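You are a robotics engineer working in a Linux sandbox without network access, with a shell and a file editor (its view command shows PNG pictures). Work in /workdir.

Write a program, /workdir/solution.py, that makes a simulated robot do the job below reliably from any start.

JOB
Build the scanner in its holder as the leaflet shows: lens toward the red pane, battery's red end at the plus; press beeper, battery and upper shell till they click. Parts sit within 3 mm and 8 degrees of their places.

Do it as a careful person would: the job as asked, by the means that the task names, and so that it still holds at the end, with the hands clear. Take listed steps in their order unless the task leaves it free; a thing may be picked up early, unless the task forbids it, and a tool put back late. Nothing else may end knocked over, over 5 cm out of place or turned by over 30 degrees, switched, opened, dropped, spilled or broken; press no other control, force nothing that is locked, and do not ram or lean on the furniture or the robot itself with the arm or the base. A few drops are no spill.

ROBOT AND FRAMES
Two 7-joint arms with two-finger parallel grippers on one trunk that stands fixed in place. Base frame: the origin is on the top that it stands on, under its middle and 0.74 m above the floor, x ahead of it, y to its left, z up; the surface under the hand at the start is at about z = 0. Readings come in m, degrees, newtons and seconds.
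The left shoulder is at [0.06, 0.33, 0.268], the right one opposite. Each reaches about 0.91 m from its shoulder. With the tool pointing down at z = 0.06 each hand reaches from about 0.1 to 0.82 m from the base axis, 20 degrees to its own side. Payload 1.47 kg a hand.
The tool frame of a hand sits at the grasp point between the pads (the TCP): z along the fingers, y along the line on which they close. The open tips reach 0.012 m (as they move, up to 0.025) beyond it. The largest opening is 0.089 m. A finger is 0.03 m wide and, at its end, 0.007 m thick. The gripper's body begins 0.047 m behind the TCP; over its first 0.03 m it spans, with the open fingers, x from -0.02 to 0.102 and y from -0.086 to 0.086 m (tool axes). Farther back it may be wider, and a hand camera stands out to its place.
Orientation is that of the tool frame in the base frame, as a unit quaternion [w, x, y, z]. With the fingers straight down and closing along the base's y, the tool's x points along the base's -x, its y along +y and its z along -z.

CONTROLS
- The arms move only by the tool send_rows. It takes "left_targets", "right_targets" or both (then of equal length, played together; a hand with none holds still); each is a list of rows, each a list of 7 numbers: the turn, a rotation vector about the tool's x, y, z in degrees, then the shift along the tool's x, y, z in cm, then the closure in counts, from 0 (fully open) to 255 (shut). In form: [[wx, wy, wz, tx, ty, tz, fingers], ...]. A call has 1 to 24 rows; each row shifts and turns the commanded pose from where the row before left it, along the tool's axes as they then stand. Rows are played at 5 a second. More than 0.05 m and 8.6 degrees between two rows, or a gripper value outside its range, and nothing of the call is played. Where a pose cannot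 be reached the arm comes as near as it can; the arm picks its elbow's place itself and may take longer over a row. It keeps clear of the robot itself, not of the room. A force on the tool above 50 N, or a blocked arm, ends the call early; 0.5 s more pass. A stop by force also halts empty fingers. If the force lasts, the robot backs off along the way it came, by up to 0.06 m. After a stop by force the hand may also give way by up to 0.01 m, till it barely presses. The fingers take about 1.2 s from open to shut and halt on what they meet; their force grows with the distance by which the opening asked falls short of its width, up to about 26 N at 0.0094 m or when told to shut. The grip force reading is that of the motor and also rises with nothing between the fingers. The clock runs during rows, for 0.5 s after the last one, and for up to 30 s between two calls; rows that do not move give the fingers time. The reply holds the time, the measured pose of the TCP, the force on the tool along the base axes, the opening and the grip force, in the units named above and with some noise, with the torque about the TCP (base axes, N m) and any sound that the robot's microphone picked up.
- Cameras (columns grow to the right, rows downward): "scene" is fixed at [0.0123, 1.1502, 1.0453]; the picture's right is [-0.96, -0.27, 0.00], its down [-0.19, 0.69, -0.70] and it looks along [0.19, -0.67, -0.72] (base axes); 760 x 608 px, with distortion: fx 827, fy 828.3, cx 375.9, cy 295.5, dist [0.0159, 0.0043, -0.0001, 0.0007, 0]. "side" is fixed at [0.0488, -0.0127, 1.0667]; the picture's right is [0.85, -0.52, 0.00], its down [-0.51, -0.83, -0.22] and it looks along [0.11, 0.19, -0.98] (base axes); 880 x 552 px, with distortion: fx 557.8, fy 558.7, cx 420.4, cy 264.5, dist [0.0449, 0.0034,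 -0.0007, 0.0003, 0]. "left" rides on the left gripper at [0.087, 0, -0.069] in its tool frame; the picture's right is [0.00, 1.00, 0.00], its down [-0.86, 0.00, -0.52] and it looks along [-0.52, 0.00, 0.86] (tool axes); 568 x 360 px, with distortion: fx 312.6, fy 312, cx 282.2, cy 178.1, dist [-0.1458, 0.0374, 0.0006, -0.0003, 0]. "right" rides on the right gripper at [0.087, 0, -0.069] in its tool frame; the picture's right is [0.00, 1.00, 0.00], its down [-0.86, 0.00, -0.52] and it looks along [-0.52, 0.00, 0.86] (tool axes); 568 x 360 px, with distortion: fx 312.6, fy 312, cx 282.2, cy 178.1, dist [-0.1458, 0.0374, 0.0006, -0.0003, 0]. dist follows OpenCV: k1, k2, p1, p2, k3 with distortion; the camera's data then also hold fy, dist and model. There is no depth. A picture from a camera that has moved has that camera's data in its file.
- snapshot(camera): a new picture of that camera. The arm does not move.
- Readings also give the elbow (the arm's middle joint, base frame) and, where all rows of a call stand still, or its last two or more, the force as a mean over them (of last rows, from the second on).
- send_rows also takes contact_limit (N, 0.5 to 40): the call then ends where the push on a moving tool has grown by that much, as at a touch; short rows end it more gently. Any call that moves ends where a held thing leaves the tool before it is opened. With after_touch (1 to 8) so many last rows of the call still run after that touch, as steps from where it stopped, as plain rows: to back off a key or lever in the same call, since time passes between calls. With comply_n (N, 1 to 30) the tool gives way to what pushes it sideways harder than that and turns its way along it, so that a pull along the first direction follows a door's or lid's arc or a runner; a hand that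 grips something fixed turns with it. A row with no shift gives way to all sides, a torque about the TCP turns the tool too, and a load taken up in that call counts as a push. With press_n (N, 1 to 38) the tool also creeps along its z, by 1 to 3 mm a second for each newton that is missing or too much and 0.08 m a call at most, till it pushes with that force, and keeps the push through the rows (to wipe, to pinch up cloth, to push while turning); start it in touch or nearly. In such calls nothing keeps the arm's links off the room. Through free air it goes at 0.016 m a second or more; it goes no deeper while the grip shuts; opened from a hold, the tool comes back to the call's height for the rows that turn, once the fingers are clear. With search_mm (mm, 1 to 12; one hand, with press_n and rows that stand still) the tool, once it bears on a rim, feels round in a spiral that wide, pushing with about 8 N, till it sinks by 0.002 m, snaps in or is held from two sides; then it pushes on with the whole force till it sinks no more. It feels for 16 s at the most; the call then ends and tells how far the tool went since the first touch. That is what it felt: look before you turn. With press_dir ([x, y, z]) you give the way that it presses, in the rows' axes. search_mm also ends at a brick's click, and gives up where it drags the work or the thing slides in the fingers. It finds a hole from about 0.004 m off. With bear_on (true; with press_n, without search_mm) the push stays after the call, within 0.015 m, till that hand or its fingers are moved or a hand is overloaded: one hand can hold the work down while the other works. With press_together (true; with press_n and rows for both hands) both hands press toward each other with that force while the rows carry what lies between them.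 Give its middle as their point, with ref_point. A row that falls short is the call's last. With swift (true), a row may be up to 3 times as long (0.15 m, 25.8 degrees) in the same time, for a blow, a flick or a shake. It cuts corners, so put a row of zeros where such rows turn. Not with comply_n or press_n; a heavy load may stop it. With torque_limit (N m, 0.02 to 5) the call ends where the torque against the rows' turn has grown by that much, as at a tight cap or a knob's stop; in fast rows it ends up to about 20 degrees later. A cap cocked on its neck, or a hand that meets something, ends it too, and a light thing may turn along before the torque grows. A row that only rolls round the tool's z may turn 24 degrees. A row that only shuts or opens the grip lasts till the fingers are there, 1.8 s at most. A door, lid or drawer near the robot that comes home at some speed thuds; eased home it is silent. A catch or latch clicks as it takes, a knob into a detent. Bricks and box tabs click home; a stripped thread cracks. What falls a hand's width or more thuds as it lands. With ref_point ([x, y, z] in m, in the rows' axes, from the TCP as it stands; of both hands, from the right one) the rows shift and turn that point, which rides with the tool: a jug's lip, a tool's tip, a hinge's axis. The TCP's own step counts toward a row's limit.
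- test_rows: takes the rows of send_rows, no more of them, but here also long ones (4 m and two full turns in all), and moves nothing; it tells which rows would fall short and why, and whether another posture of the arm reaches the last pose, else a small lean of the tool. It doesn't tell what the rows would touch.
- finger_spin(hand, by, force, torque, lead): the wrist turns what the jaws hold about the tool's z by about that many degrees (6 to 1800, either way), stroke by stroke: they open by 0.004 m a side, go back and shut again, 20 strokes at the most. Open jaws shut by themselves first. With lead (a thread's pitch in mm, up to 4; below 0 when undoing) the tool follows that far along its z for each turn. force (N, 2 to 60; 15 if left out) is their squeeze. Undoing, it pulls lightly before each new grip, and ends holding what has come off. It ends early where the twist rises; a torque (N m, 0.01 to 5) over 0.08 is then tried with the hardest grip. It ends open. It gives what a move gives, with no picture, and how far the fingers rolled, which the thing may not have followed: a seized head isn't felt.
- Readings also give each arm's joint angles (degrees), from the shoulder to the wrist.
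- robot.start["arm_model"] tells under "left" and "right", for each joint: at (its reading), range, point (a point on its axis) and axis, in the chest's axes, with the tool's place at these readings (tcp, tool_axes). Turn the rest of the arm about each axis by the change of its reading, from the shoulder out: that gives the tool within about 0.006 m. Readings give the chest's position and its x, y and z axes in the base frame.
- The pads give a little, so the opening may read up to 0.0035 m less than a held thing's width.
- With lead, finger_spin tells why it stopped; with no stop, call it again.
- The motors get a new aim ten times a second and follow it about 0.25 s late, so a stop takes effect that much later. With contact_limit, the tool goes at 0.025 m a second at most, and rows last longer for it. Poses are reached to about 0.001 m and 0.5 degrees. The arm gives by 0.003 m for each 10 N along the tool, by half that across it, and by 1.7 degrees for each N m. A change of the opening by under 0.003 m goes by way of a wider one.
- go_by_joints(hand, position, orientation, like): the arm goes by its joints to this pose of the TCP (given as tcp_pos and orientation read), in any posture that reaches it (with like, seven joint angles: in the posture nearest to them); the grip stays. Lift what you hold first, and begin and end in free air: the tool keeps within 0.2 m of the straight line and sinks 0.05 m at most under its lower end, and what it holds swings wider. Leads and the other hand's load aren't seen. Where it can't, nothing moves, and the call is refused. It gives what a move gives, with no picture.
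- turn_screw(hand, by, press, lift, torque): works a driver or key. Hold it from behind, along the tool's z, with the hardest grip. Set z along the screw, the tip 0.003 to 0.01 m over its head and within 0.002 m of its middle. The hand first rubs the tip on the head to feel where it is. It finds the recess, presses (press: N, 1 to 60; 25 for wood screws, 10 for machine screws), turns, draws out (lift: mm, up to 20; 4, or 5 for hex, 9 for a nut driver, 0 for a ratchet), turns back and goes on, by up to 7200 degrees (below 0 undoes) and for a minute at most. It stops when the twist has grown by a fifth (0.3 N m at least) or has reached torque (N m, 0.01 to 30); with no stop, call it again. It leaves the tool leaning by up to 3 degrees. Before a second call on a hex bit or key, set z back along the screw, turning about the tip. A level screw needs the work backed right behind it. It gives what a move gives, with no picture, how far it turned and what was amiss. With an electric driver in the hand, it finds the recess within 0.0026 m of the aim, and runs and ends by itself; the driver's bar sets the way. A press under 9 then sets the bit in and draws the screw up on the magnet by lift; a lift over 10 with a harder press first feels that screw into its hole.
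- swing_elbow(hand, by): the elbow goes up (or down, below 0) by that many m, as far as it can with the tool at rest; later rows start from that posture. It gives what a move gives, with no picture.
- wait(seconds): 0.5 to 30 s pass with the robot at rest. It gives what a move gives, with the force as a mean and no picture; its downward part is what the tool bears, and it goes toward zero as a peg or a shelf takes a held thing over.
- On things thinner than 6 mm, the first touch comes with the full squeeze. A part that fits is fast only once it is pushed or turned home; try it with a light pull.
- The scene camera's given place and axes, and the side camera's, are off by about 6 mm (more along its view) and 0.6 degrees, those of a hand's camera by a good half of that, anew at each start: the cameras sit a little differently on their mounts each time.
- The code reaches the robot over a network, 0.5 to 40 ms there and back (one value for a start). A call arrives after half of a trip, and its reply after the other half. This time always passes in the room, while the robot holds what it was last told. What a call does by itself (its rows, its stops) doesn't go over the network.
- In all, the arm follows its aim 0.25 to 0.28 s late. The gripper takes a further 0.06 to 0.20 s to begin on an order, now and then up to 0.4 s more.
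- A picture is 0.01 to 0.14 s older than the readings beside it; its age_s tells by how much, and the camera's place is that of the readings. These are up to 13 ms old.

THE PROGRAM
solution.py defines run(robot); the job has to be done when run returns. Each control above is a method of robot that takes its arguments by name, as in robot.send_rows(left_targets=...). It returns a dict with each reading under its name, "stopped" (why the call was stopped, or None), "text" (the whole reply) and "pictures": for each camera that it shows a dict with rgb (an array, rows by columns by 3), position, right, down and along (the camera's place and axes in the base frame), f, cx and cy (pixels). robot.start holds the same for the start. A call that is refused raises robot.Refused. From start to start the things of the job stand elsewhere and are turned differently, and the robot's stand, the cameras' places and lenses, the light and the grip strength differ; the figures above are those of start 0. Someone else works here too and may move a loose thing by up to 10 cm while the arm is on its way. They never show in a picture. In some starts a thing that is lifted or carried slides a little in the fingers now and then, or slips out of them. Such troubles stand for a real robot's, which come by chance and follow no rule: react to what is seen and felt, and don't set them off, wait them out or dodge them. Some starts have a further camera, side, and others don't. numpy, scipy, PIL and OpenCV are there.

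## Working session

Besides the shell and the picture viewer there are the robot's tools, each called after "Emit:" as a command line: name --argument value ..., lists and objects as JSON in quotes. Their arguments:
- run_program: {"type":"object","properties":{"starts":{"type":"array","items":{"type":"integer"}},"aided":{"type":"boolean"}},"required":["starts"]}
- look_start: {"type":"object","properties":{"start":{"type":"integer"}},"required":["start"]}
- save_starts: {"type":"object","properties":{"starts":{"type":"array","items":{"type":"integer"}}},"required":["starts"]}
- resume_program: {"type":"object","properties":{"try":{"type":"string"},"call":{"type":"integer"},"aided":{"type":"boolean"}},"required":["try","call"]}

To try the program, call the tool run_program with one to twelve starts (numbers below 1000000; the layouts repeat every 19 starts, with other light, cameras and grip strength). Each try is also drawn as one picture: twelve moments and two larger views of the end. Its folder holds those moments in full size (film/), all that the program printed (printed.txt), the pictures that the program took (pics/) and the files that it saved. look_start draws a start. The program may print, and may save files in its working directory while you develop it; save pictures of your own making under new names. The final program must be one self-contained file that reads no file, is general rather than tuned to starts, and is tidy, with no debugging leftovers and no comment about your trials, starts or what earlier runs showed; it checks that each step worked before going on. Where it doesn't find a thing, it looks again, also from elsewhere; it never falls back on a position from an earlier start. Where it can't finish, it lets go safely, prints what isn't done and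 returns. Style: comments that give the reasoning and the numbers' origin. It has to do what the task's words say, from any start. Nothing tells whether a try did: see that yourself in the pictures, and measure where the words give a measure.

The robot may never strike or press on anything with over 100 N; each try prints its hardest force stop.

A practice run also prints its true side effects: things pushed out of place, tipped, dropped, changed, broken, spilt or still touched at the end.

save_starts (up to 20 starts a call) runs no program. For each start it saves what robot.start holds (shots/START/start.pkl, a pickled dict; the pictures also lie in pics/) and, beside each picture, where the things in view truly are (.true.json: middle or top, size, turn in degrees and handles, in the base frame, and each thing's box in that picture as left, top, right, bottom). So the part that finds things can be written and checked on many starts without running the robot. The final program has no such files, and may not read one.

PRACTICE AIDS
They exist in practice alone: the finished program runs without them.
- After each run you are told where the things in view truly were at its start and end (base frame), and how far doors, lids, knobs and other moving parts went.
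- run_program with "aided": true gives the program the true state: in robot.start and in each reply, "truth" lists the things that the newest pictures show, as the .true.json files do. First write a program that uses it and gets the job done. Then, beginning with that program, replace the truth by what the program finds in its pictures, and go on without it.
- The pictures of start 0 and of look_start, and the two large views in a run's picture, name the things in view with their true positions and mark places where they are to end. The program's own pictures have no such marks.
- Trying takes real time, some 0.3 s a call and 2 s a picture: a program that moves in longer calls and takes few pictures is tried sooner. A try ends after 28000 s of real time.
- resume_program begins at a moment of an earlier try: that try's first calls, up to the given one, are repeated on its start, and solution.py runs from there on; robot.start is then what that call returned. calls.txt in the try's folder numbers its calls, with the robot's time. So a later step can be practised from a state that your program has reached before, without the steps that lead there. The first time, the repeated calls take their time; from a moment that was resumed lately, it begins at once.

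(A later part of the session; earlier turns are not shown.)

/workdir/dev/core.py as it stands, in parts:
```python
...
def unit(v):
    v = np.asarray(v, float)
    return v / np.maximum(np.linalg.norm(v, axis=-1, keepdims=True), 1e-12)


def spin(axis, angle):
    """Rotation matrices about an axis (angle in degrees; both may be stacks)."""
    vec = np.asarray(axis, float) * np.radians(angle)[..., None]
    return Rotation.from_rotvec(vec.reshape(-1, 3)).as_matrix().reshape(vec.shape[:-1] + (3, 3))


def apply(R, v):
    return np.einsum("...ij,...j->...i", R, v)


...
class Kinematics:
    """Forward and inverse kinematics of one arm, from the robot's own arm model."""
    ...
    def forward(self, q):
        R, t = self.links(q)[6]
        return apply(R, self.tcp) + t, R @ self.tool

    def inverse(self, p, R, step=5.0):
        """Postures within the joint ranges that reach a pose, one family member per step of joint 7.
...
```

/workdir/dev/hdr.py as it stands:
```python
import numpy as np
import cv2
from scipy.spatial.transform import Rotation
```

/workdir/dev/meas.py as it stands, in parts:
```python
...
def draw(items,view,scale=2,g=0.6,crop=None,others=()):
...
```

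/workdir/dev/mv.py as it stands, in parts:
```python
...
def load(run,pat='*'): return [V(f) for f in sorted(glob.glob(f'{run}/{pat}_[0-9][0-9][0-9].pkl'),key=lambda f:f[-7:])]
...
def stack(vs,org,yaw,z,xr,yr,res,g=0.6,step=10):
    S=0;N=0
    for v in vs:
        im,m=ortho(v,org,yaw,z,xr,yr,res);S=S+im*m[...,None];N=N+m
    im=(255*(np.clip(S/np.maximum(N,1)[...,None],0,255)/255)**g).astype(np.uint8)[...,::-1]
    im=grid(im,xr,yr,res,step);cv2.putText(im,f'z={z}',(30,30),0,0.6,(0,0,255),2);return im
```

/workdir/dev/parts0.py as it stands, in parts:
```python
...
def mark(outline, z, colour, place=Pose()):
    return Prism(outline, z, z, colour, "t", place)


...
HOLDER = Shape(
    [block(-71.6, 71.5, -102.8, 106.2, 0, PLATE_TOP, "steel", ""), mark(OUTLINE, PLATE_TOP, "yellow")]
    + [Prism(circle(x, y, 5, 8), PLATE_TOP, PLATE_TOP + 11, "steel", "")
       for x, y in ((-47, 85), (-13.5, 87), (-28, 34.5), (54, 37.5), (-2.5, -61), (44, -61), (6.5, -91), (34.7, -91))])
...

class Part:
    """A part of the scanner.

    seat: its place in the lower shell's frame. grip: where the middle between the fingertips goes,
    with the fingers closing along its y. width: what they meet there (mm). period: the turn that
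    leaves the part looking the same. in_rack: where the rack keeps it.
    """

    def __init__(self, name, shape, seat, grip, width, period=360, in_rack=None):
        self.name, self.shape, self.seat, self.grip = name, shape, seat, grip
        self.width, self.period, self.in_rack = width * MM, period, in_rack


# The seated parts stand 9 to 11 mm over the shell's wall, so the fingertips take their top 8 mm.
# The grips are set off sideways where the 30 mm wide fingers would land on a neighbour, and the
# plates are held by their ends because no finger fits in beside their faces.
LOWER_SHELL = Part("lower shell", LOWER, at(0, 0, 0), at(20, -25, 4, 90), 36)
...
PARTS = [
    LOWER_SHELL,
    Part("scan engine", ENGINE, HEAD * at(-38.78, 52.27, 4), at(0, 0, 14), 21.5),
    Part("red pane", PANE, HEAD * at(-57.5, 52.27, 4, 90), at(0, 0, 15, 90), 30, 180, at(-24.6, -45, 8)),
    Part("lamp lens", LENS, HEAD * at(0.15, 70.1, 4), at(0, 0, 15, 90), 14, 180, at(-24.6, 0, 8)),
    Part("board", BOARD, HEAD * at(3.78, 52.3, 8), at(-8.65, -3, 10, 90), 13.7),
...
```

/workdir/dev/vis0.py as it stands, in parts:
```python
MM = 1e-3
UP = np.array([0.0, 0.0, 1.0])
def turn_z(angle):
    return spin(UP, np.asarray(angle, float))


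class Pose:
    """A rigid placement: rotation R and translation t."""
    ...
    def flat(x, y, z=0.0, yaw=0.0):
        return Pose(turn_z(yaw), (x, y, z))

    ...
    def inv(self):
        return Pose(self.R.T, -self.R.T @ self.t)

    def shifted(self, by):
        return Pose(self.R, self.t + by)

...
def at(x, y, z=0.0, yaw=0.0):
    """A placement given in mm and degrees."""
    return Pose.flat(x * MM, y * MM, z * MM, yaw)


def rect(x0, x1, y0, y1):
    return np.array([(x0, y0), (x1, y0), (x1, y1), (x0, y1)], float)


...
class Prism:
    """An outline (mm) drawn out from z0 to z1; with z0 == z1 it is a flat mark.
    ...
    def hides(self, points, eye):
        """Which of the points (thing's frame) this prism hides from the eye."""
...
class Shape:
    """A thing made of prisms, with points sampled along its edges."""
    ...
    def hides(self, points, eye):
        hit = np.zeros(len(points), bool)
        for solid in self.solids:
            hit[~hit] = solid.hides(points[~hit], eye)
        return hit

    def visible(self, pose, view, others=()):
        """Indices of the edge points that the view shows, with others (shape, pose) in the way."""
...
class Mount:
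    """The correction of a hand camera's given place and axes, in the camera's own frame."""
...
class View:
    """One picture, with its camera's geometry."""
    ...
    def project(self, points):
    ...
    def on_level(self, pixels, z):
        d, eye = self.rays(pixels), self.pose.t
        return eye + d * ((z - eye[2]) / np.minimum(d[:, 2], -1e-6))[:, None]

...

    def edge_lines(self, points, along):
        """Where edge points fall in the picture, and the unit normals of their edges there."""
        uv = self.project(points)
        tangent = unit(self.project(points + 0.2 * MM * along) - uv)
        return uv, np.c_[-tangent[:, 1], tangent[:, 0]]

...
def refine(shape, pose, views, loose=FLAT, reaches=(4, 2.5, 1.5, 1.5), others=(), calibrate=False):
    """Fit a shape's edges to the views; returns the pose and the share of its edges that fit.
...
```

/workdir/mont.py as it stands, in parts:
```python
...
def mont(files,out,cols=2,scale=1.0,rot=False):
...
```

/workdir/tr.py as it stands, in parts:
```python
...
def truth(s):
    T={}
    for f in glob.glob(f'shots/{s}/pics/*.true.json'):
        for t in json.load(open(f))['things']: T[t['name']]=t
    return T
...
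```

View /tmp/a.png

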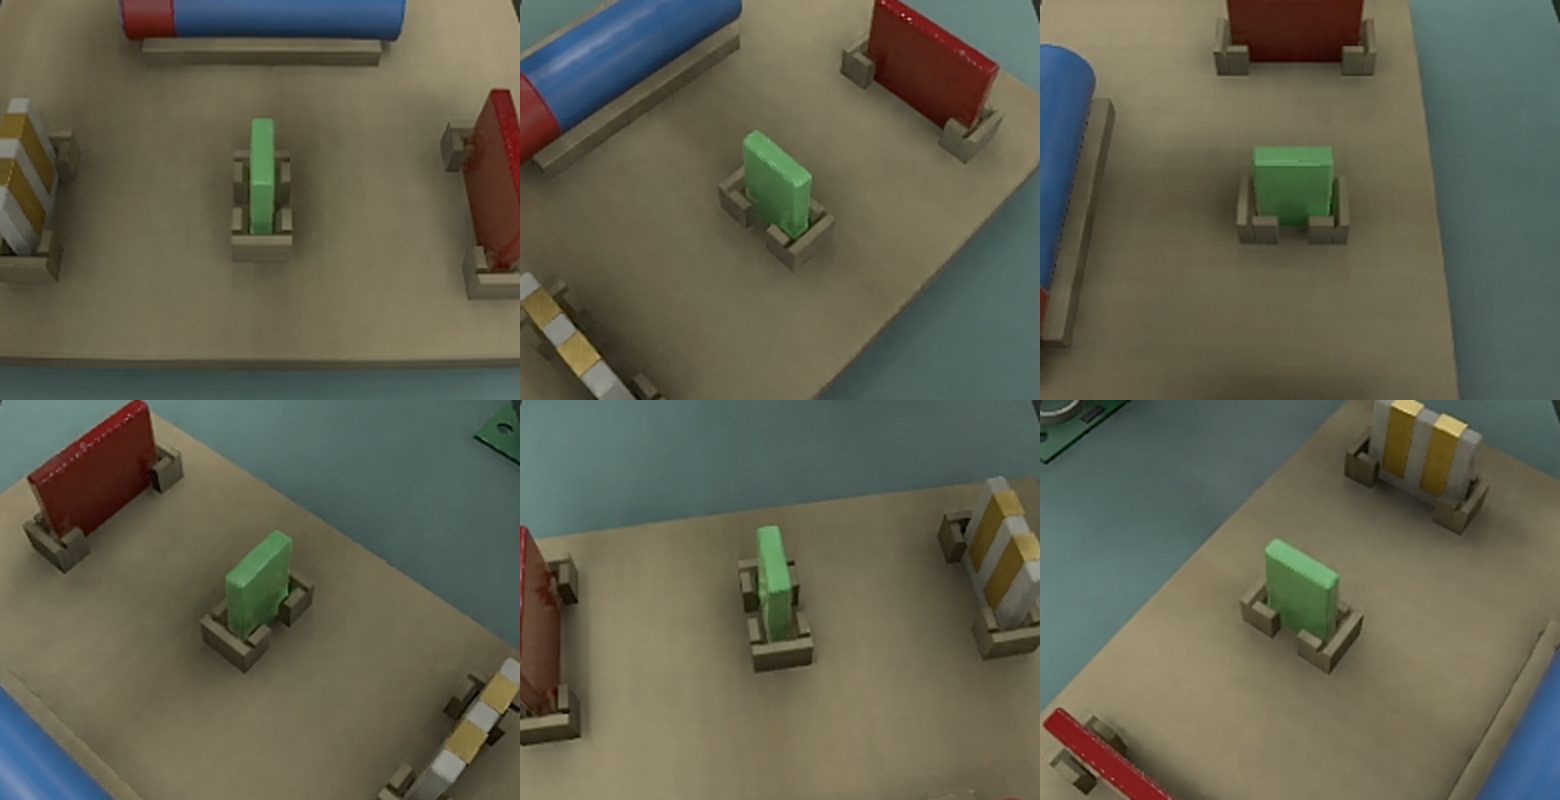

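View /tmp/b.png

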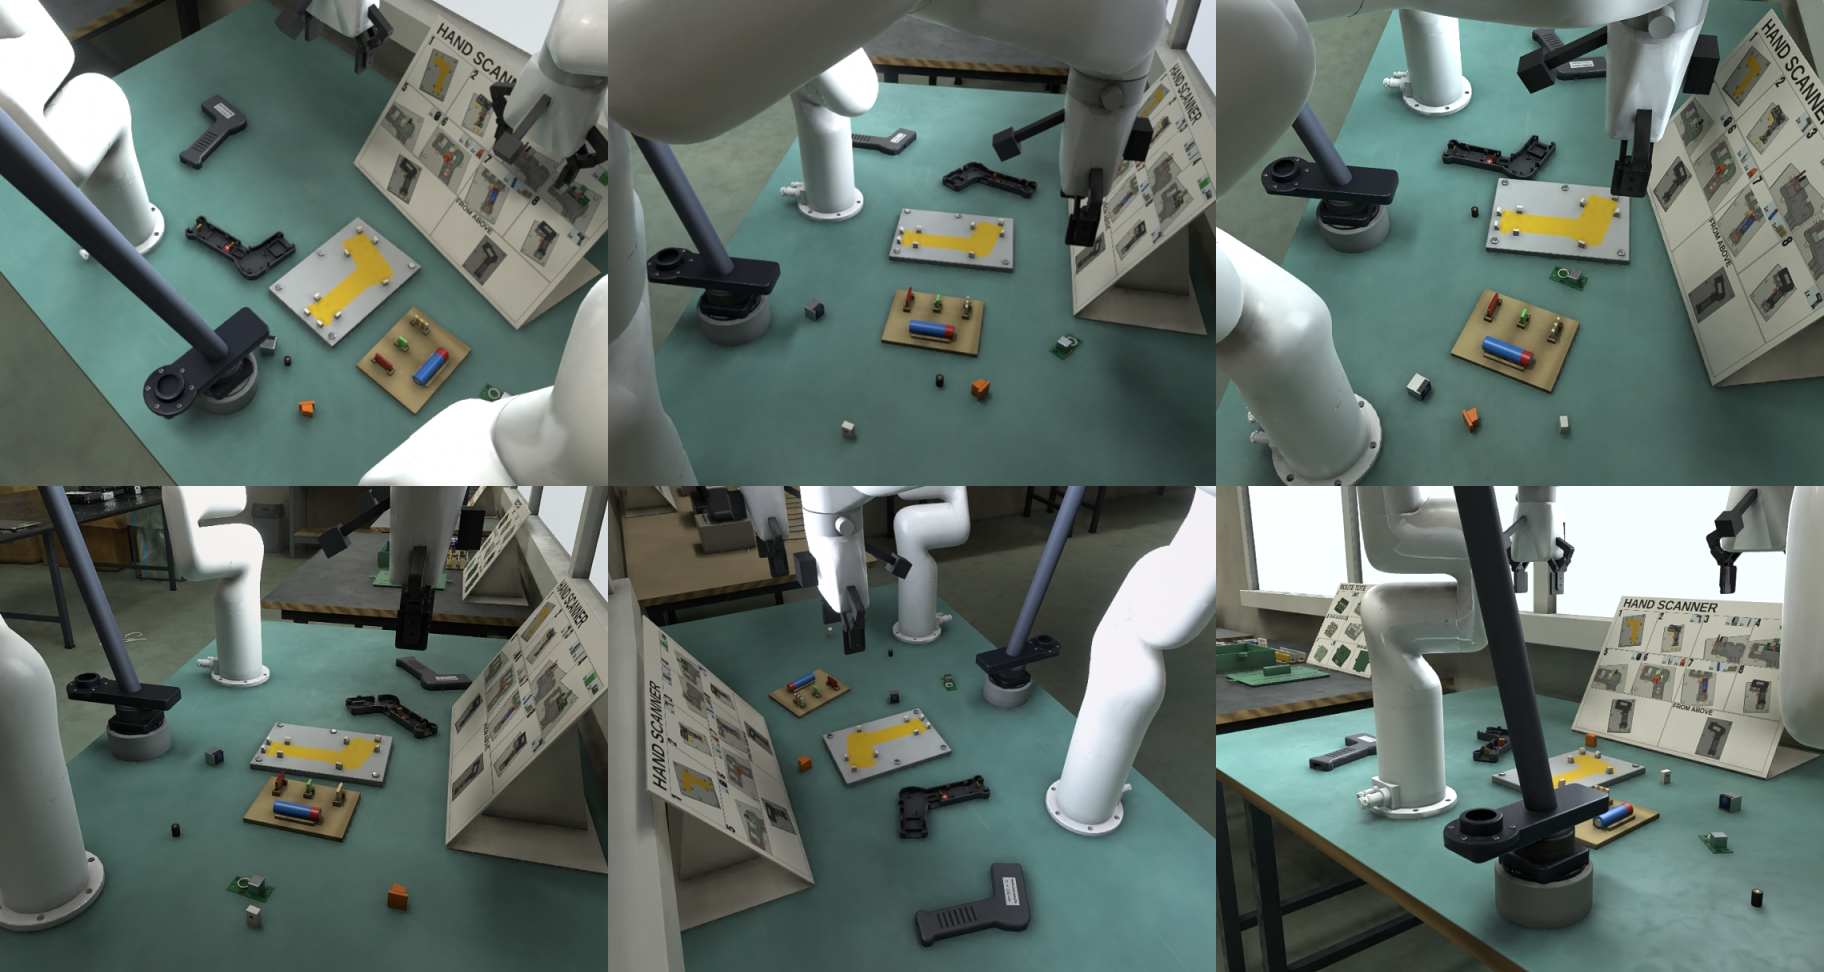

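```bash
cd /workdir/dev; cat > arm1.py <<'E'
# ---------------------------------------------------------------------------------------------
# The arms

FINGERS_DOWN = np.diag([-1.0, 1.0, -1.0])
OPEN = 0.0888
# The gripper, measured: its opening (mm) at each closure, and how far the tips then reach beyond
# the TCP, from touching the table.
COUNTS = (250, 225, 210, 190, 170, 150, 100, 0)
OPENINGS = (1.7, 10.4, 15.9, 22.7, 29.8, 36.8, 54.0, 88.8)
TIP_REACH = (24.7, 25.0, 25.2, 25.3, 25.1, 24.6, 22.5, 12.5)
SHUT = 255
TRAVEL_HEIGHT = 0.125  # of the TCP: a held part then clears the finished scanner by 4 cm
# Balls that wrap the gripper: x, y, z in the tool frame and radius. They stand for the housing,
# the camera on its bracket and the box opposite it.
HAND_BALLS = np.array([(0, 0, -0.20, 0.042), (0, 0, -0.155, 0.042), (0, 0.02, -0.11, 0.04),
                       (0, -0.02, -0.11, 0.04), (0, 0.03, -0.07, 0.026), (0, -0.03, -0.07, 0.026),
                       (0.09, 0, -0.078, 0.024), (0.058, 0, -0.11, 0.02), (-0.052, 0, -0.11, 0.028)])
# The same for the robot's own stand at the base origin: foot, bracket and the pole that leans back.
STAND_BALLS = np.array([(0, 0, 0.02, 0.045), (0, 0, 0.06, 0.04)]
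                       + [(x, 0, 0.095, 0.028) for x in (0.035, 0, -0.04, -0.07)]
                       + [(-0.01 - 0.2 * (z - 0.1), 0, z, 0.018) for z in np.arange(0.13, 0.9, 0.03)])


class Failed(Exception):
    """A step did not work out; the text says how."""


def tip_reach(width):
    return float(np.interp(width / MM, OPENINGS, TIP_REACH)) * MM


def hand_pose(position, heading, lean=0.0):
    """Fingers down with the camera's side toward heading; lean swings the camera up and over."""
    return Pose(turn_z(heading - 180) @ spin([0, 1, 0], lean) @ FINGERS_DOWN, position)


def finger_boxes(width):
    """The corners, in the tool frame, of the boxes that wrap both fingers: pad, rib and linkage."""
    tip, half = tip_reach(width), width / 2
    spans = [(0.016, 0, 0.0075, 0, 0.045), (0.015, 0, 0.014, 0.015, 0.05), (0.02, 0.002, 0.024, 0.032, 0.07),
             (0.02, 0.01, 0.05, 0.047, 0.07)]
    return [np.array([(sx * x, side * (half + y), tip - z) for sx in (1, -1) for y in (y0, y1) for z in (z0, z1)])
            for x, y0, y1, z0, z1 in spans for side in (1, -1)]


class Arm:
    def __init__(self, cell, name):
        start = cell.reading
        self.cell, self.name, self.mount = cell, name, Mount()
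        self.kin = kin = Kinematics(start["arm_model"][name], np.array(start["chest position"]), start["chest axes"])
        self.side = np.sign(kin.shoulder[1])
        self.closure, self.rest = 0, self.q
        S, E, W, a = kin.shoulder, kin.points[3], kin.points[4], kin.axes
        upper, fore = unit(kin.points[2] - S), a[4] * np.sign(a[4] @ (E - W))
        # (link, middle, radius) of the balls that wrap the arm, sized from the pictures.
        self.balls = [(0, S - UP * d, 0.05) for d in (0.07, 0.12, 0.17, 0.22)]
        self.balls += [(0, S + a[1] * d, 0.055) for d in (-0.045, 0.045)]
        self.balls += [(1, S + upper * d, 0.05) for d in (0.08, 0.15, 0.22)]
        self.balls += [(2, E + a[3] * d, 0.055) for d in (-0.04, 0.04)]
        self.balls += [(4, W + fore * d, 0.05) for d in (0.28, 0.21, 0.14, 0.07)]
        self.balls += [(5, W + a[5] * d, 0.045) for d in (-0.025, 0.025)]
        self.balls += [(6, kin.tcp - kin.tool[:, 2] * 0.25, 0.045)]

    def read(self, what):
        return self.cell.reading[f"{self.name}_{what}"]

    @property
    def q(self):
        return np.array(self.read("joint angles"), float)

    @property
    def pose(self):
        w, x, y, z = self.read("orientation")
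        return Pose(Rotation.from_quat([x, y, z, w]).as_matrix(), self.read("tcp_pos"))

    @property
    def width(self):
        return self.read("width")

    @property
    def other(self):
        return next(arm for arm in self.cell.arms if arm is not self)

    # Planning

    def body(self, q, width=OPEN):
        """Middles and radii of the balls round arm, hand and (the last four) fingers."""
        links = self.kin.links(q)
        arm = [apply(links[k][0], c) + links[k][1] for k, c, _ in self.balls]
        fingers = [(0, s * (width / 2 + out), z, r) for out, z, r in ((0.017, -0.04, 0.024), (0.0, 0.005, 0.018))
                   for s in (1, -1)]
        hand = np.vstack([HAND_BALLS, fingers])
        R, t = links[6]
        tool = [apply(R, self.kin.tool @ c + self.kin.tcp) + t for c in hand[:, :3]]
        return np.stack(arm + tool, -2), np.r_[[r for _, _, r in self.balls], hand[:, 3]]

    def clearance(self, q, width):
        """The least gap (m) to the room, the stand, the resting other arm and itself, for each posture."""
        c, r = self.body(q, width)
        oc, orad = self.other.body(self.other.rest)
        oc, orad = np.vstack([oc, STAND_BALLS[:, :3]]), np.r_[orad, STAND_BALLS[:, 3]]
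        moving, wrist = slice(6, None), slice(15, None)
        gaps = [np.linalg.norm(c[:, moving, None] - oc, axis=-1) - r[moving, None] - orad,
                np.linalg.norm(c[:, wrist, None] - c[:, None, :8], axis=-1) - r[wrist, None] - r[:8],
                np.linalg.norm(c[:, 18:, None] - c[:, None, 11:13], axis=-1) - r[18:, None] - r[11:13],
                c[:, 6:-4, 2] - r[6:-4] - 0.02,
                self.cell.room_distance(c[:, moving]) - r[moving]]
        return np.min([g.reshape(len(c), -1).min(1) for g in gaps], 0)

    def strain(self, q):
        """How poor a posture is for straight moves: near a joint's end, or near a singular one."""
        spare = np.minimum(q - self.kin.low, self.kin.high - q)
        cost = (np.clip(1 - spare / (30, 30, 30, 14, 20, 20, 30), 0, 1) ** 2).sum(1) * 6
        cost += 6 * np.clip(1 - abs(q[:, 5]) / 28, 0, 1) ** 2 + 3 * np.clip(1 - q[:, 3] / 45, 0, 1) ** 2
        # A swung elbow and a flipped wrist (joint 6 below zero) are kept for places that need them.
        return cost + (q[:, 2] / 70) ** 2 + 1.0 * (q[:, 5] < 0)

    def postures(self, pose, width):
        """The clear postures for a pose and their costs."""
        q = self.kin.inverse(pose.t, pose.R)
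        q = q[abs(q[:, 2]) < 120]
        if not len(q):
            return q, np.zeros(0)
        room = self.clearance(q, width)
        cost = self.strain(q) + 2 * np.clip(1 - room / 0.03, 0, 1) ** 2
        return q[room > 0.004], cost[room > 0.004]

    def plan(self, poses, width):
        """The cost and the first posture of the best way through poses that follow each other closely."""
        q, cost = self.postures(poses[-1], width)
        for pose in poses[-2::-1]:
            before, own = self.postures(pose, width)
            if not len(q) or not len(before):
                return np.inf, None
            jump = abs(before[:, None] - q).max(2)
            q, cost = before, own + np.where(jump < 50, cost + (jump / 50) ** 2, np.inf).min(1)
        if not len(q):
            return np.inf, None
        return cost.min() / len(poses), q[cost.argmin()]

    def is_clear(self, a, b):
        """Whether the straight way between two postures keeps off everything."""
        q = np.linspace(a, b, int(abs(b - a).max() / 4) + 3)
        room, height = self.clearance(q, self.width), self.kin.forward(q)[0][:, 2]
        # Ends that are tight themselves may be left and reached as tightly.
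        inward = np.minimum(np.linalg.norm(q - a, axis=1), np.linalg.norm(q - b, axis=1))
        need = np.minimum(min(room[0], room[-1]) - 0.003 + inward * 0.0005, 0.02)
        return bool(np.all(room >= need) and height.min() >= min(height[0], height[-1], TRAVEL_HEIGHT) - 0.012)

    def route(self, goal):
        """Postures that lead to the goal: straight if that is clear, else by random detours."""
        start = self.q
        if self.is_clear(start, goal):
            return [goal]
        spread = np.maximum(abs(goal - start) * 0.3, (25, 20, 15, 25, 20, 25, 30))
        vias = (start + goal) / 2 + self.cell.random.normal(size=(400, 7)) * spread
        vias = vias[np.all((vias > self.kin.low + 5) & (vias < self.kin.high - 5), 1)]
        vias = vias[(self.clearance(vias, self.width) > 0.03) & (self.kin.forward(vias)[0][:, 2] > TRAVEL_HEIGHT)]
        vias = sorted(vias, key=lambda v: np.linalg.norm(v - start) + np.linalg.norm(v - goal))
        outward, inward = [], []
        for via in vias[:150]:
            out, back = self.is_clear(start, via), self.is_clear(via, goal)
            if out and back:
                return [via, goal]
            outward += [via] * out
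            inward += [via] * back
        for a in outward[:12]:
            for b in inward[:12]:
                if self.is_clear(a, b):
                    return [a, b, goal]
        raise Failed(f"the {self.name} arm finds no clear way")

    # Moving

    def go_by_joints(self, q, pose=None):
        """One joint move, split where the tool would swing wide, so the robot takes it as planned."""
        way = self.kin.forward(np.linspace(self.q, q, 9))[0]
        if np.linalg.norm(way - np.linspace(way[0], way[-1], 9), axis=1).max() > 0.15:
            self.go_by_joints((self.q + q) / 2)
            return self.go_by_joints(q, pose)
        pose = pose or Pose(*self.kin.forward(q)[::-1])
        x, y, z, w = Rotation.from_matrix(pose.R).as_quat()
        self.cell.call("go_by_joints", hand=self.name, position=pose.t.tolist(), orientation=[w, x, y, z],
                       like=q.tolist())
        if self.pose.gap(pose)[0] > 0.01:
            raise Failed(f"the {self.name} arm was stopped on its way")

    def travel(self, pose, q=None):
        """Go to a pose in free air, with the other arm out of the way."""
        if q is None:
            q = self.plan([pose], self.width)[1]
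        if q is None:
            raise Failed(f"the {self.name} arm cannot get there")
        self.other.park()
        self.rise()
        for via in self.route(q)[:-1]:
            self.go_by_joints(via)
        self.go_by_joints(q, pose)

    def park(self):
        if abs(self.q - self.rest).max() > 10:
            self.rise()
            for via in self.route(self.rest):
                self.go_by_joints(via)

    def rise(self, height=TRAVEL_HEIGHT):
        if self.pose.t[2] < height - 0.01:
            self.move(self.pose.shifted(UP * (height - self.pose.t[2])), settle=0)

    def send(self, rows, **options):
        return self.cell.call("send_rows", **{self.name + "_targets": [[*map(float, row), self.closure]
                                                                      for row in rows]}, **options)

    def move(self, target, step=0.025, settle=1, **options):
        """A straight move; settle adds still rows so the arm has arrived when the call returns."""
        now = self.pose
        distance, angle = now.gap(target)
        count = int(np.clip(np.ceil(max(distance / step, angle / 7)), 1, 24 - settle))
        turn = Rotation.from_matrix(now.R.T @ target.R).as_rotvec() / count
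        shift = now.R.T @ (target.t - now.t) / count
        rows = [np.r_[np.degrees(turn), 100 * Rotation.from_rotvec(-k * turn).apply(shift)] for k in range(count)]
        return self.send(rows + [np.zeros(6)] * settle, **options)

    def align(self, target):
        """Move and correct once or twice: the joints' friction leaves about 0.5 mm after each move."""
        for _ in range(3):
            self.move(target)
            distance, angle = self.pose.gap(target)
            if distance < 0.6 * MM and angle < 0.4:
                break

    def feel(self, target, limit, step=0.002):
        """Move gently toward a target; tells whether something stopped the hand by that force."""
        return bool(self.move(target, step=step, settle=0, contact_limit=limit)["stopped"])

    def set_fingers(self, closure):
        self.closure = int(round(closure))
        self.send([np.zeros(6)] * 2)

    def open_to(self, width):
        self.set_fingers(np.interp(width / MM, OPENINGS, COUNTS))

    def look(self):
        """A picture from the hand's camera, with the robot itself masked out."""
        view = View(self.cell.call("snapshot", camera=self.name)["pictures"][self.name], self.mount)
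        view.hand = self.pose
        for box in finger_boxes(self.width):
            view.cover(view.hand(box))
        balls = [STAND_BALLS] + [np.c_[arm.body(arm.q)][:18 if arm is self else None] for arm in self.cell.arms]
        for x, y, z, radius in np.vstack(balls):
            view.cover_ball((x, y, z), radius + 0.004)
        return view


class Cell:
    """The robot with its newest readings, and what stands in the arms' way."""

    def __init__(self, robot):
        self.robot, self.reading = robot, dict(robot.start)
        self.random = np.random.default_rng(0)
        self.leaflet = None
        self.arms = [Arm(self, "left"), Arm(self, "right")]

    def call(self, control, **arguments):
        try:
            reply = getattr(self.robot, control)(**arguments)
        except self.robot.Refused as refusal:
            raise Failed(f"{control} was refused: {refusal}") from None
        self.reading.update(reply)
        return reply

    def room_distance(self, points):
        """How far points are from the leaflet and from the wall behind the table."""
        if self.leaflet is None:
            # Until it is found, it may stand anywhere in the far half of the table.
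            gap = np.maximum(0.38 - points[..., 0], points[..., 2] - LEAFLET_HEIGHT * MM)
        else:
            x, y, z = np.moveaxis(self.leaflet.inv()(points), -1, 0)
            face = -(y + LEAFLET_DEPTH * MM / 2) * np.sin(LEAFLET_SLOPE) + z * np.cos(LEAFLET_SLOPE)
            across = np.maximum(face, z - LEAFLET_HEIGHT * MM)
            beside = abs(x) - LEAFLET_WIDTH * MM / 2
            gap = np.where((across > 0) & (beside > 0), np.hypot(across, beside), np.maximum(across, beside))
        return np.minimum(gap, 0.72 - points[..., 0])
E
python3 - <<'E'
import re
p='/workdir/dev/parts0.py';s=open(p).read()
s=s.replace('''

class Part:''','''
LEAFLET_WIDTH, LEAFLET_DEPTH, LEAFLET_HEIGHT = 420.0, 193.0, 265.0
LEAFLET_SLOPE = np.arctan2(LEAFLET_HEIGHT, LEAFLET_DEPTH)
LEAFLET = Shape([Prism(rect(-LEAFLET_WIDTH / 2, LEAFLET_WIDTH / 2, 0, np.hypot(LEAFLET_DEPTH, LEAFLET_HEIGHT)), 0, 0,
                       "paper", "t", at(0, -LEAFLET_DEPTH / 2) * Pose(spin([1, 0, 0], np.degrees(LEAFLET_SLOPE))))],
                spacing=5)


class Part:''')
open(p,'w').write(s)
p='/workdir/dev/vis0.py';s=open(p).read()
s=s.replace('''    def edge_lines(self''','''    def cover(self, corners):
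        """Mask out what a convex body hides."""
        hull = cv2.convexHull(np.round(self.project(corners)).astype(np.int32))
        hidden = np.zeros(self.free.shape, np.uint8)
        cv2.polylines(cv2.fillConvexPoly(hidden, hull, 1), [hull], True, 1, 4)
        self.free &= hidden == 0

    def cover_ball(self, middle, radius):
        toward = np.subtract(middle, self.pose.t)
        distance = np.linalg.norm(toward)
        if toward @ self.pose.R[:, 2] > 0.3 * distance and distance > 1.2 * radius:
            across = unit(np.cross(toward, self.pose.R[:, 0]))
            rim = apply(spin(unit(toward), np.arange(0.0, 360, 20)), across)
            self.cover(middle + rim * radius / np.sqrt(1 - (radius / distance) ** 2))

    def edge_lines(self''')
open(p,'w').write(s)
E
cat > mk.sh <<'E'
#!/bin/bash
cd /workdir/dev
cat hdr.py kin0.py vis0.py find0.py parts0.py arm1.py > core.py
E
chmod +x mk.sh; touch find0.py; ./mk.sh; cat > o1.py <<'E'
from meas import *
import sys;sys.path.append('..');os.chdir('..');from tr import truth
class R: pass
ims=[]
for s,c in ((11,'scene'),(4,'scene'),(16,'scene'),(14,'scene'),(0,'side'),(6,'scene')):
    r=R();r.start=pickle.load(open(f'shots/{s}/start.pkl','rb'));C=Cell(r);T=truth(s)
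    v=View(r.start['pictures'][c],Mount())
    for b in STAND_BALLS: v.cover_ball(b[:3],b[3])
    for a in C.arms:
        for b in np.c_[a.body(a.q)]: v.cover_ball(b[:3],b[3])
    l=T['leaflet'];p=Pose.flat(*l['centre'][:2],0,l['yaw']);v2=View(r.start['pictures'][c],Mount())
    im=draw([(LEAFLET,p)],v2,1,0.7)
    cs,_=cv2.findContours((~v.free).astype(np.uint8),cv2.RETR_LIST,cv2.CHAIN_APPROX_NONE);cv2.drawContours(im,cs,-1,(0,255,255),1);ims.append(im[:,:760])
from mont import mont;mont(ims,'/tmp/a.png',3,0.85)
E
python3 o1.py
```

```text
(no output)
```

View /tmp/a.png

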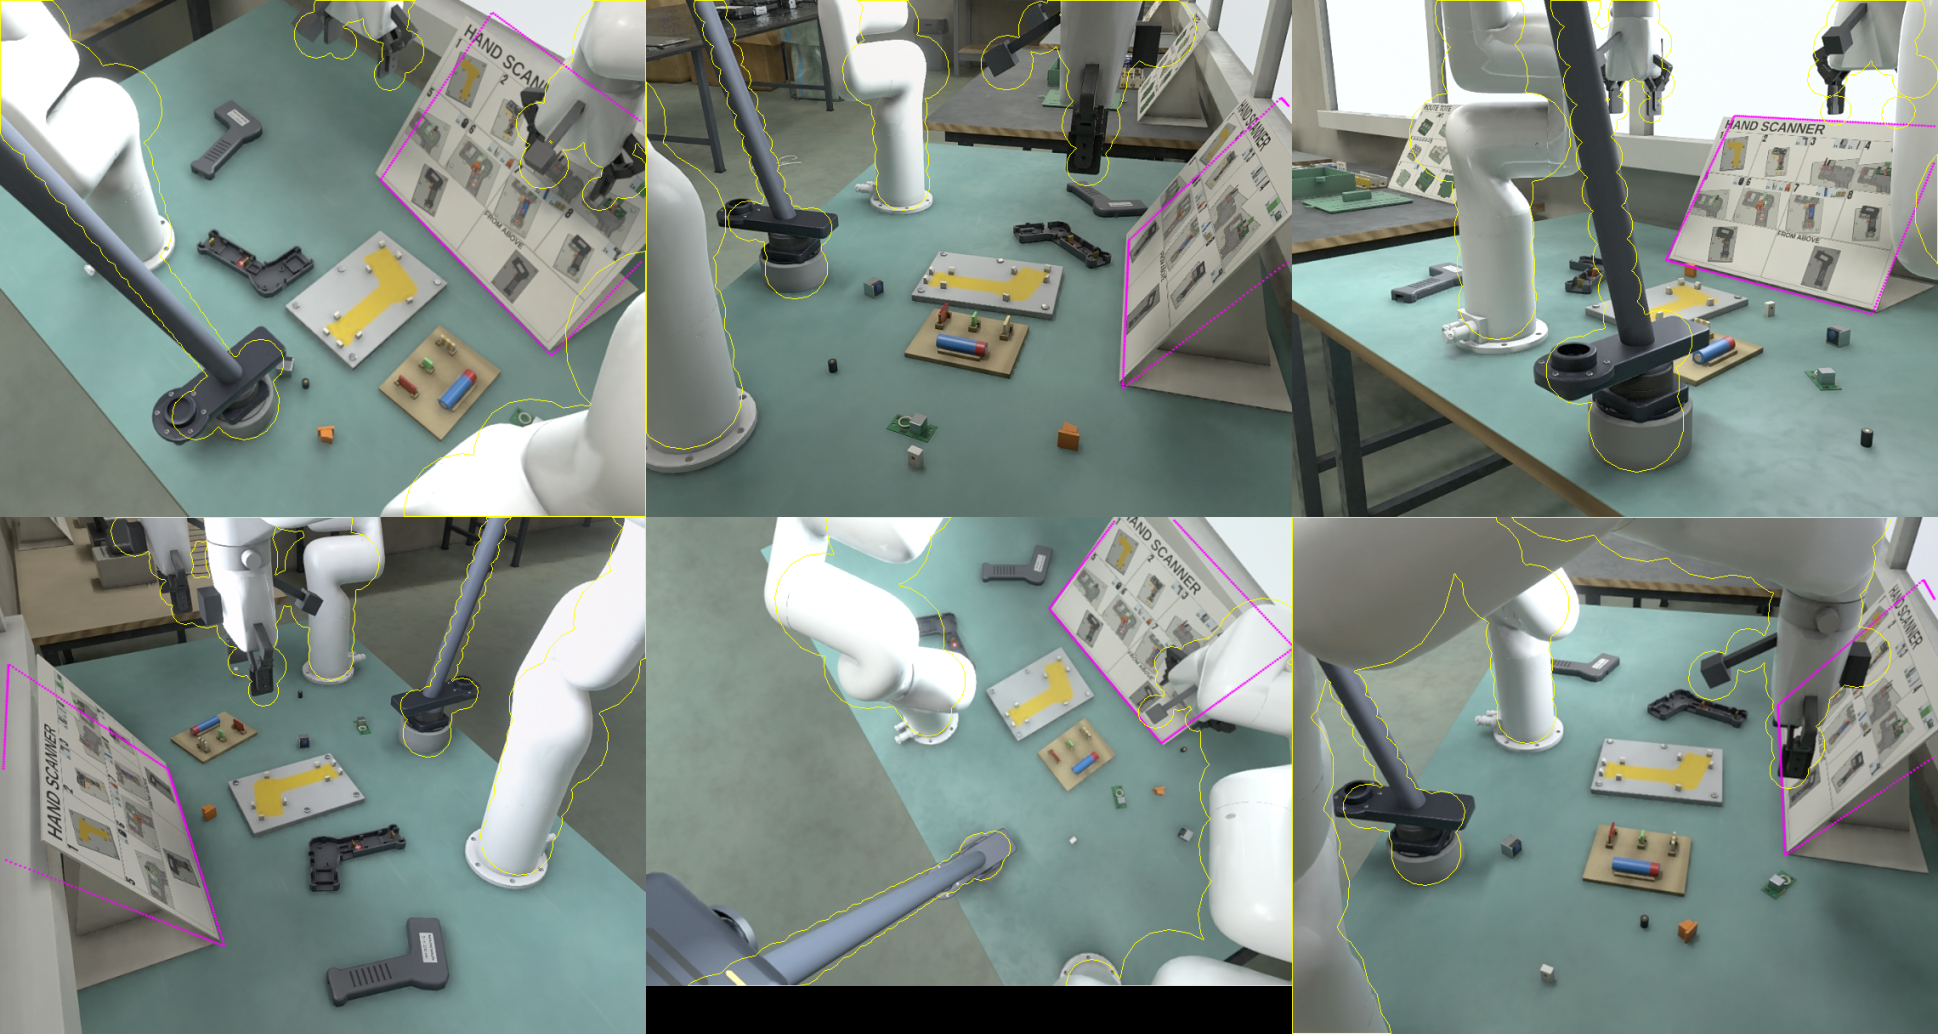

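```bash
cd /workdir/dev; cat > o2.py <<'E'
from meas import *
import sys;sys.path.append('..');os.chdir('..');from tr import truth
V=[]
for s in range(19):
    d=pickle.load(open(f'shots/{s}/start.pkl','rb'));l=truth(s)['leaflet']
    V+=[(View(d['pictures'][c],Mount()),Pose.flat(*l['centre'][:2],0,l['yaw'])) for c in d['pictures']]
for sl in (58,60,62,64,66):
  for L in (290,297,304):
    sh=Shape([Prism(rect(-210,210,0,L),0,0,'paper','t',at(0,-96.5)*Pose(spin([1,0,0],float(sl))))],5)
    print(sl,L,round(np.mean([refine(sh,p,[v],(8,8,5,.5,.5,1),(8,5,3,2))[1] for v,p in V]),3))
E
python3 o2.py
```

```text
58 290 0.802
58 297 0.816
58 304 0.821
60 290 0.814
60 297 0.835
60 304 0.843
62 290 0.808
62 297 0.819
62 304 0.831
64 290 0.77
64 297 0.774
64 304 0.781
66 290 0.73
66 297 0.735
66 304 0.736
```

```bash
cd /workdir/dev; python3 - <<'E'
p='parts0.py';s=open(p).read()
a=s.index('LEAFLET_WIDTH, LEAF');b=s.index('class Part:')
s=s[:a]+'''# The leaflet is a leaning sheet; its frame lies under the middle of its lower edge.
LEAFLET_WIDTH, LEAFLET_HEIGHT, LEAFLET_SLOPE = 420.0, 265.0, np.radians(60)
LEAFLET = Shape([mark(rect(-LEAFLET_WIDTH / 2, LEAFLET_WIDTH / 2, 0, LEAFLET_HEIGHT / np.sin(LEAFLET_SLOPE)), 0,
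                      "paper", Pose(spin([1, 0, 0], np.degrees(LEAFLET_SLOPE))))], spacing=5)


'''+s[b:]
s=s.rstrip()
s=s.replace('''        self.width, self.period, self.in_rack = width * MM, period, in_rack
''','''        self.width, self.period, self.in_rack = width * MM, period, in_rack

    def twins(self, pose):
        """All poses in which the part looks as it does in this one."""
        return [pose * at(0, 0, 0, turn) for turn in range(0, 360, self.period)]
''')
open(p,'w').write(s+'\n')
p='arm1.py';s=open(p).read()
s=s.replace("face = -(y + LEAFLET_DEPTH * MM / 2) * np.sin(LEAFLET_SLOPE) + z * np.cos(LEAFLET_SLOPE)","face = z * np.cos(LEAFLET_SLOPE) - y * np.sin(LEAFLET_SLOPE)")
open(p,'w').write(s)
E
./mk.sh; cat > o3.py <<'E'
from meas import *
import sys,time;sys.path.append('..');os.chdir('..');from tr import truth
class R: pass
NAMES={'lower shell':'lower scanner shell','scan engine':'scan engine','red pane':'red scanner pane','lamp lens':'green lamp lens','board':'green circuit board','beeper':'black beeper','switch':'white trigger switch','trigger':'orange trigger','battery':'blue battery','contact plate':'charging contact plate','upper shell':'upper scanner shell'}
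def holder(d):
    best=None
    for c in d['pictures']:
        v=View(d['pictures'][c],Mount());r=v.rgb.astype(float)+4;a=np.log(r[...,0]/r[...,1]);b=np.log(r[...,2]/r[...,1])
        n,lab,st,ce=cv2.connectedComponentsWithStats(((b<-0.7)&(abs(a-.16)<.15)).astype(np.uint8))
        for k in np.argsort(-st[1:,4])[:2]+1:
            y,x=np.nonzero(lab==k);P=v.on_level(np.c_[x,y],.012).mean(0)
            for yaw in range(-120,-59,15):
                p,s=refine(HOLDER,Pose.flat(*P[:2],0,yaw)*at(-12,-15),[v],reaches=(10,6,4,2))
                s*=min(1,len(HOLDER.visible(p,v))/300)
                if best is None or s>best[0]: best=s,p
    return best
def tool(part,pose,flip,lean=0):
    return pose*part.grip*hand_pose((0,0,0),flip,lean)*Pose(t=(0,0,-tip_reach(part.width)))
def up(p): return p.shifted(UP*(TRAVEL_HEIGHT-p.t[2]))
def setup(s):
    r=R();r.start=pickle.load(open(f'shots/{s}/start.pkl','rb'));C=Cell(r);T=truth(s)
    l=T['leaflet'];C.leaflet=Pose.flat(*l['centre'][:2],0,l['yaw'])*at(0,-96.5)
    for a in C.arms:
        a.rest=a.plan([hand_pose((.26,.53*a.side,.25),45*a.side)],OPEN)[1]
    return r,C,T
if __name__=='__main__':
  H={}
  for s in range(19):
    r,C,T=setup(s);sc,h=holder(r.start);H[s]=h;out=[]
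    for part in PARTS:
        t=T[NAMES[part.name]];p=Pose.flat(*t['centre'][:2],t['foot_top_z'][0],t['yaw']);goal=h*at(0,0,12)*part.seat;best=(np.inf,'-');bp=np.inf
        for a in C.arms:
            for f in (0,180):
                g=tool(part,goal,f);c2,q2=a.plan([up(g),g],part.width+.006)
                for tw in part.twins(p)[::2 if part.period==30 else 1]:
                    g=tool(part,tw,f);c1,q1=a.plan([up(g),g],part.width+.014);bp=min(bp,c1)
                    if c1+c2<best[0]: best=(c1+c2,f"{a.name[0].upper()}{c1:.1f}{'f' if q1[5]<0 else ''}/{c2:.1f}{'f' if q2[5]<0 else ''}")
        out.append(part.name[:3]+' '+best[1]+('' if best[0]<99 else f'({bp:.1f})'))
    print(s,np.round(h.t[:2],2),round(h.yaw),round(sc,1),' '.join(out),flush=True)
  pickle.dump(H,open('dev/holders.pk','wb'))
E
time python3 o3.py
```

```text
0 [0.3  0.25] -91 1.0 low L2.0f/0.9 sca L0.0/0.1 red R0.0/0.0 lam R0.0/0.0 boa R0.1/0.0 bee L0.3/0.1 swi R0.1/0.0 tri L0.0/0.1 bat R0.1/0.0 con R0.0/0.0 upp L0.8/0.3
1 [0.3  0.05] -90 1.0 low R0.0/1.2 sca R4.4f/0.3 red L0.0/0.1 lam R0.1/0.0 boa R0.1/0.0 bee R0.1/0.0 swi L0.0/0.1 tri L0.2/0.2 bat L0.0/0.1 con L0.0/0.1 upp L0.6/0.2
2 [0.31 0.06] -90 1.0 low R0.1/0.5 sca R4.0f/0.3 red L0.1/0.1 lam L0.0/0.8 boa R0.1/0.0 bee R0.2/0.0 swi R0.1/0.0 tri R0.0/0.0 bat L0.0/0.7 con L0.0/0.0 upp L0.4/0.1
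3 [ 0.3  -0.04] -90 1.0 low L0.1/0.1 sca L0.4/0.0 red L0.0/0.2 lam L0.0/0.0 boa R1.9f/0.0 bee L0.5/0.0 swi L0.8/0.1 tri L0.0/0.0 bat R0.1/0.1 con L0.0/0.7 upp R0.1/0.0
4 [0.3  0.04] -90 1.0 low L0.1/0.1 sca R0.2/0.0 red R0.1/0.0 lam L0.0/0.1 boa L0.0/0.0 bee L0.2/0.9 swi L0.0/0.0 tri R0.1/0.0 bat R0.2/0.0 con R0.1/0.0 upp L0.1/0.2
5 [0.27 0.05] -90 1.0 low R0.0/0.1 sca L0.0/0.2 red L0.0/0.7 lam L0.1/0.3 boa R6.2f/0.0 bee L0.0/0.1 swi L0.2/0.2 tri R2.2f/0.2 bat L0.0/0.1 con L0.1/0.1 upp L0.7/0.5
6 [0.31 0.25] -91 1.0 low L0.2/0.9 sca R0.5/0.0 red L0.1/0.1 lam R0.1/0.0 boa R0.0/0.0 bee L0.0/0.1 swi L0.0/0.1 tri R0.1/0.0 bat R0.3/0.0 con R0.0/0.1 upp L0.9/0.4
7 [0.31 0.06] -90 1.0 low L0.1/0.1 sca L0.0/0.1 red L0.0/0.2 lam R0.1/0.0 boa L0.2/0.2 bee -(inf) swi R0.0/0.1 tri L0.2/0.1 bat L0.0/0.2 con L0.0/0.0 upp L0.1/0.1
8 [0.31 0.06] -90 1.0 low L0.3/0.1 sca L0.0/0.1 red R0.1/0.0 lam R0.1/0.0 boa L0.1/0.1 bee R6.3f/0.0 swi R0.0/0.0 tri R0.3/0.0 bat R0.1/0.3 con L0.0/0.1 upp L0.4/0.2
9 [ 0.31 -0.05] -90 0.9 low L0.2/0.0 sca R0.1/0.1 red L0.2/0.1 lam L0.0/0.0 boa R0.2/0.1 bee L0.1/0.0 swi L0.0/0.0 tri L0.0/0.0 bat L0.2/0.1 con L0.0/0.4 upp L0.9/0.0
10 [0.25 0.04] -90 1.0 low R0.7/0.1 sca R0.1/0.1 red L0.0/0.3 lam L0.0/0.0 boa -(inf) bee L0.1/0.1 swi L0.0/0.1 tri L0.1/0.1 bat L0.0/0.2 con L0.0/0.0 upp L0.8/0.2
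11 [0.26 0.  ] -90 1.0 low L2.1f/0.1 sca -(inf) red L0.0/0.1 lam L0.0/0.4 boa L0.0/0.3 bee L0.6/0.2 swi R1.8f/0.1 tri L0.2/0.1 bat L0.0/0.0 con R0.1/0.0 upp L0.7/0.1
12 [0.31 0.05] -90 1.0 low L0.6/0.1 sca -(inf) red R0.1/0.0 lam L0.0/0.2 boa R1.0/0.0 bee L0.1/1.0 swi L0.0/0.1 tri -(inf) bat L0.0/0.1 con L0.0/0.1 upp L0.2/0.2
13 [0.3  0.07] -90 1.0 low R0.0/0.2 sca L0.0/0.2 red R0.1/0.0 lam R0.1/0.0 boa R0.1/0.0 bee L0.0/0.1 swi R0.1/0.1 tri R0.1/0.0 bat L0.1/0.1 con L0.0/0.1 upp L2.4f/0.2
14 [0.31 0.04] -90 1.0 low R0.0/0.4 sca L0.0/0.1 red R0.1/0.0 lam L0.0/0.0 boa L0.5/0.0 bee R2.8f/0.0 swi R1.5/0.2 tri R0.1/0.0 bat L0.0/0.1 con L0.0/0.2 upp L0.3/0.1
15 [ 0.3  -0.05] -90 1.0 low R0.0/0.1 sca R0.1/0.4 red L0.0/0.1 lam L0.0/0.0 boa L0.0/0.0 bee L0.0/0.0 swi R1.9f/1.3 tri R0.1/0.1 bat L0.0/0.2 con R0.1/0.1 upp L0.2/0.0
16 [0.31 0.26] -90 0.9 low L0.3/1.0 sca R0.1/0.0 red R0.0/0.0 lam R0.0/0.0 boa R0.4/0.0 bee L0.0/0.1 swi R0.0/0.0 tri L1.3f/0.2 bat R0.9/0.0 con R0.0/0.1 upp L0.4/0.5
17 [0.3  0.05] -90 0.9 low R0.4/0.2 sca L0.0/0.0 red L0.0/0.1 lam R0.4/0.0 boa L0.6/0.0 bee R0.2/0.1 swi L0.0/0.0 tri L0.6/0.4 bat L0.0/1.0 con L0.0/0.1 upp L0.7/0.4
18 [0.31 0.25] -90 1.0 low L0.1/0.7 sca R0.0/0.0 red L0.1/0.1 lam R0.1/0.0 boa L0.0/0.1 bee R0.1/0.0 swi R0.0/0.0 tri R1.0/0.0 bat R0.3/0.0 con R0.0/0.0 upp L1.9/0.2
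real	0m54.882s
user	0m54.446s
sys	0m0.364s
```

```bash
cd /workdir/dev; cat > o4.py <<'E'
from o3 import *
P={p.name:p for p in PARTS}
for s,n in ((7,'beeper'),(10,'board'),(11,'scan engine'),(12,'scan engine'),(12,'trigger'),(5,'board'),(8,'beeper'),(1,'scan engine')):
    r,C,T=setup(s);part=P[n];t=T[NAMES[n]];p=Pose.flat(*t['centre'][:2],t['foot_top_z'][0],t['yaw']);res=[]
    for a in C.arms:
        for turn in range(0,360,30 if n=='beeper' else 90):
            for lean in (-45,-30,-15,0,15,30,45):
                g=p*Pose(t=part.grip.t*(n=='board',0,1))*hand_pose((0,0,0),turn,lean)*Pose(t=(0,0,-0.022))
                c,q=a.plan([g.shifted(-g.R[:,2]*0.07),g],part.width+.014)
                if c<99: res.append((c,a.name,turn,lean,q.round(),a.clearance(a.plan([g],.03)[1][None],.03).round(3)))
    print(s,n,t['centre'],t['yaw'])
    for x in sorted(res,key=lambda x:x[0]+abs(x[3])/30)[:5]: print('  ',round(x[0],1),*x[1:])
E
time python3 o4.py
```

```text
7 beeper [0.164, -0.309, 0.008] -80.0
   0.3 left 330 30 [ 98.  28. -23. 113.  64.  28. -85.] [0.02]
   0.8 left 330 15 [ 74.  30.   4. 102.  10.  35. -40.] [0.01]
   0.9 left 120 -15 [ 72.  36.   4.  92.  16.  47. 105.] [0.01]
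   1.0 left 90 -15 [67. 44. 10. 76.  9. 62. 80.] [0.01]
   1.0 left 60 -15 [63. 58. 25. 54. -8. 79. 60.] [0.01]
10 board [0.054, -0.25, 0.009] 17.0
   1.5 left 90 -30 [ 48.  22.  44. 129. -78.  22. -95.] [0.01]
   2.3 right 90 -30 [ 52. -51.  60. 167.  33.  82. -35.] [0.01]
11 scan engine [0.084, -0.003, 0.011] -144.0
   0.4 left 90 -30 [ 79.  15.  -3. 121.  12.  73.  15.] [0.01]
   0.4 right 180 -30 [ 62.  10.   8. 128.  16.  68.  25.] [0.01]
   0.5 left 180 -30 [ 64. -17.   1. 163.  50.  41.  60.] [0.01]
   1.0 right 180 -15 [106.  -5. -28. 143.  10.  53.  35.] [0.01]
   0.7 left 0 30 [  64.  -17.    1.  163.   50.   41. -120.] [0.01]
12 scan engine [0.113, -0.005, 0.011] 52.0
   0.5 right 270 0 [ 85. -15.  -4. 155.  -2.  40. 120.] [0.01]
   0.3 right 270 -15 [ 60. -20.  11. 161.  30.  38.  85.] [0.03]
   0.6 left 270 -15 [133.  -2. -59. 139.   9.  54.  30.] [0.03]
   1.1 left 270 0 [119. -17. -39. 153. -16.  41.  55.] [0.01]
   0.6 right 0 -15 [127.  -2. -51. 139.   6.  56.  20.] [0.02]
12 trigger [0.025, -0.238, 0.011] -158.0
   1.0 left 270 -15 [  84.   17.   13.  122.  -22.   30. -135.] [0.01]
   0.8 left 0 45 [  77.   27.   -5.  114.   62.   56. -130.] [0.01]
   1.4 right 270 -30 [112. -26.  -1. 165.  -0.  71.   0.] [0.01]
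   1.8 left 270 -30 [ 62.  16.  34. 131. -72.  22. -90.] [0.01]
   1.8 right 0 45 [  62.   24.  -22.  145. -157.  -59.   -5.] [0.01]
5 board [0.159, -0.289, 0.009] -174.0
   0.6 left 180 -15 [66. 41. 10. 81.  9. 62. 75.] [0.02]
   0.3 left 0 30 [  66.   48.    0.   72.   30.   73. -120.] [0.01]
   0.6 left 180 -30 [66. 48.  0. 72. 30. 73. 60.] [0.01]
   0.2 left 0 45 [  58.   59.    3.   59.   38.   85. -125.] [0.02]
   0.9 right 180 -30 [ 14. -21.  -2. 163.   3.  69.   5.] [0.01]
8 beeper [0.109, -0.229, 0.008] -112.0
   0.6 left 60 15 [ 78.  17.  11. 122. -24.  31.  55.] [0.02]
   0.6 left 300 15 [  74.   27.    4.  104.   17.   52. -105.] [0.02]
   0.1 left 300 30 [  64.   32.    7.  100.   30.   59. -120.] [0.03]
   0.8 left 150 -15 [ 82.  20.  -3. 115.  23.  40. 100.] [0.02]
   0.8 left 240 -15 [  78.   17.   11.  122.  -24.   31. -125.] [0.02]
1 scan engine [0.153, -0.252, 0.011] 157.0
   0.5 left 0 15 [  68.   41.    9.   79.    6.   69. -130.] [0.03]
   0.6 left 270 -15 [ 82.  21.  -4. 116.  19.  33. 130.] [0.03]
   0.1 left 0 30 [  65.   58.    8.   53.   15.   91. -135.] [0.04]
   0.7 left 180 -15 [68. 41.  9. 79.  6. 69. 50.] [0.03]
   0.3 left 90 30 [ 90.  18. -14. 125.  62.  24. -90.] [0.02]
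real	0m11.628s
user	0m11.246s
sys	0m0.372s
```

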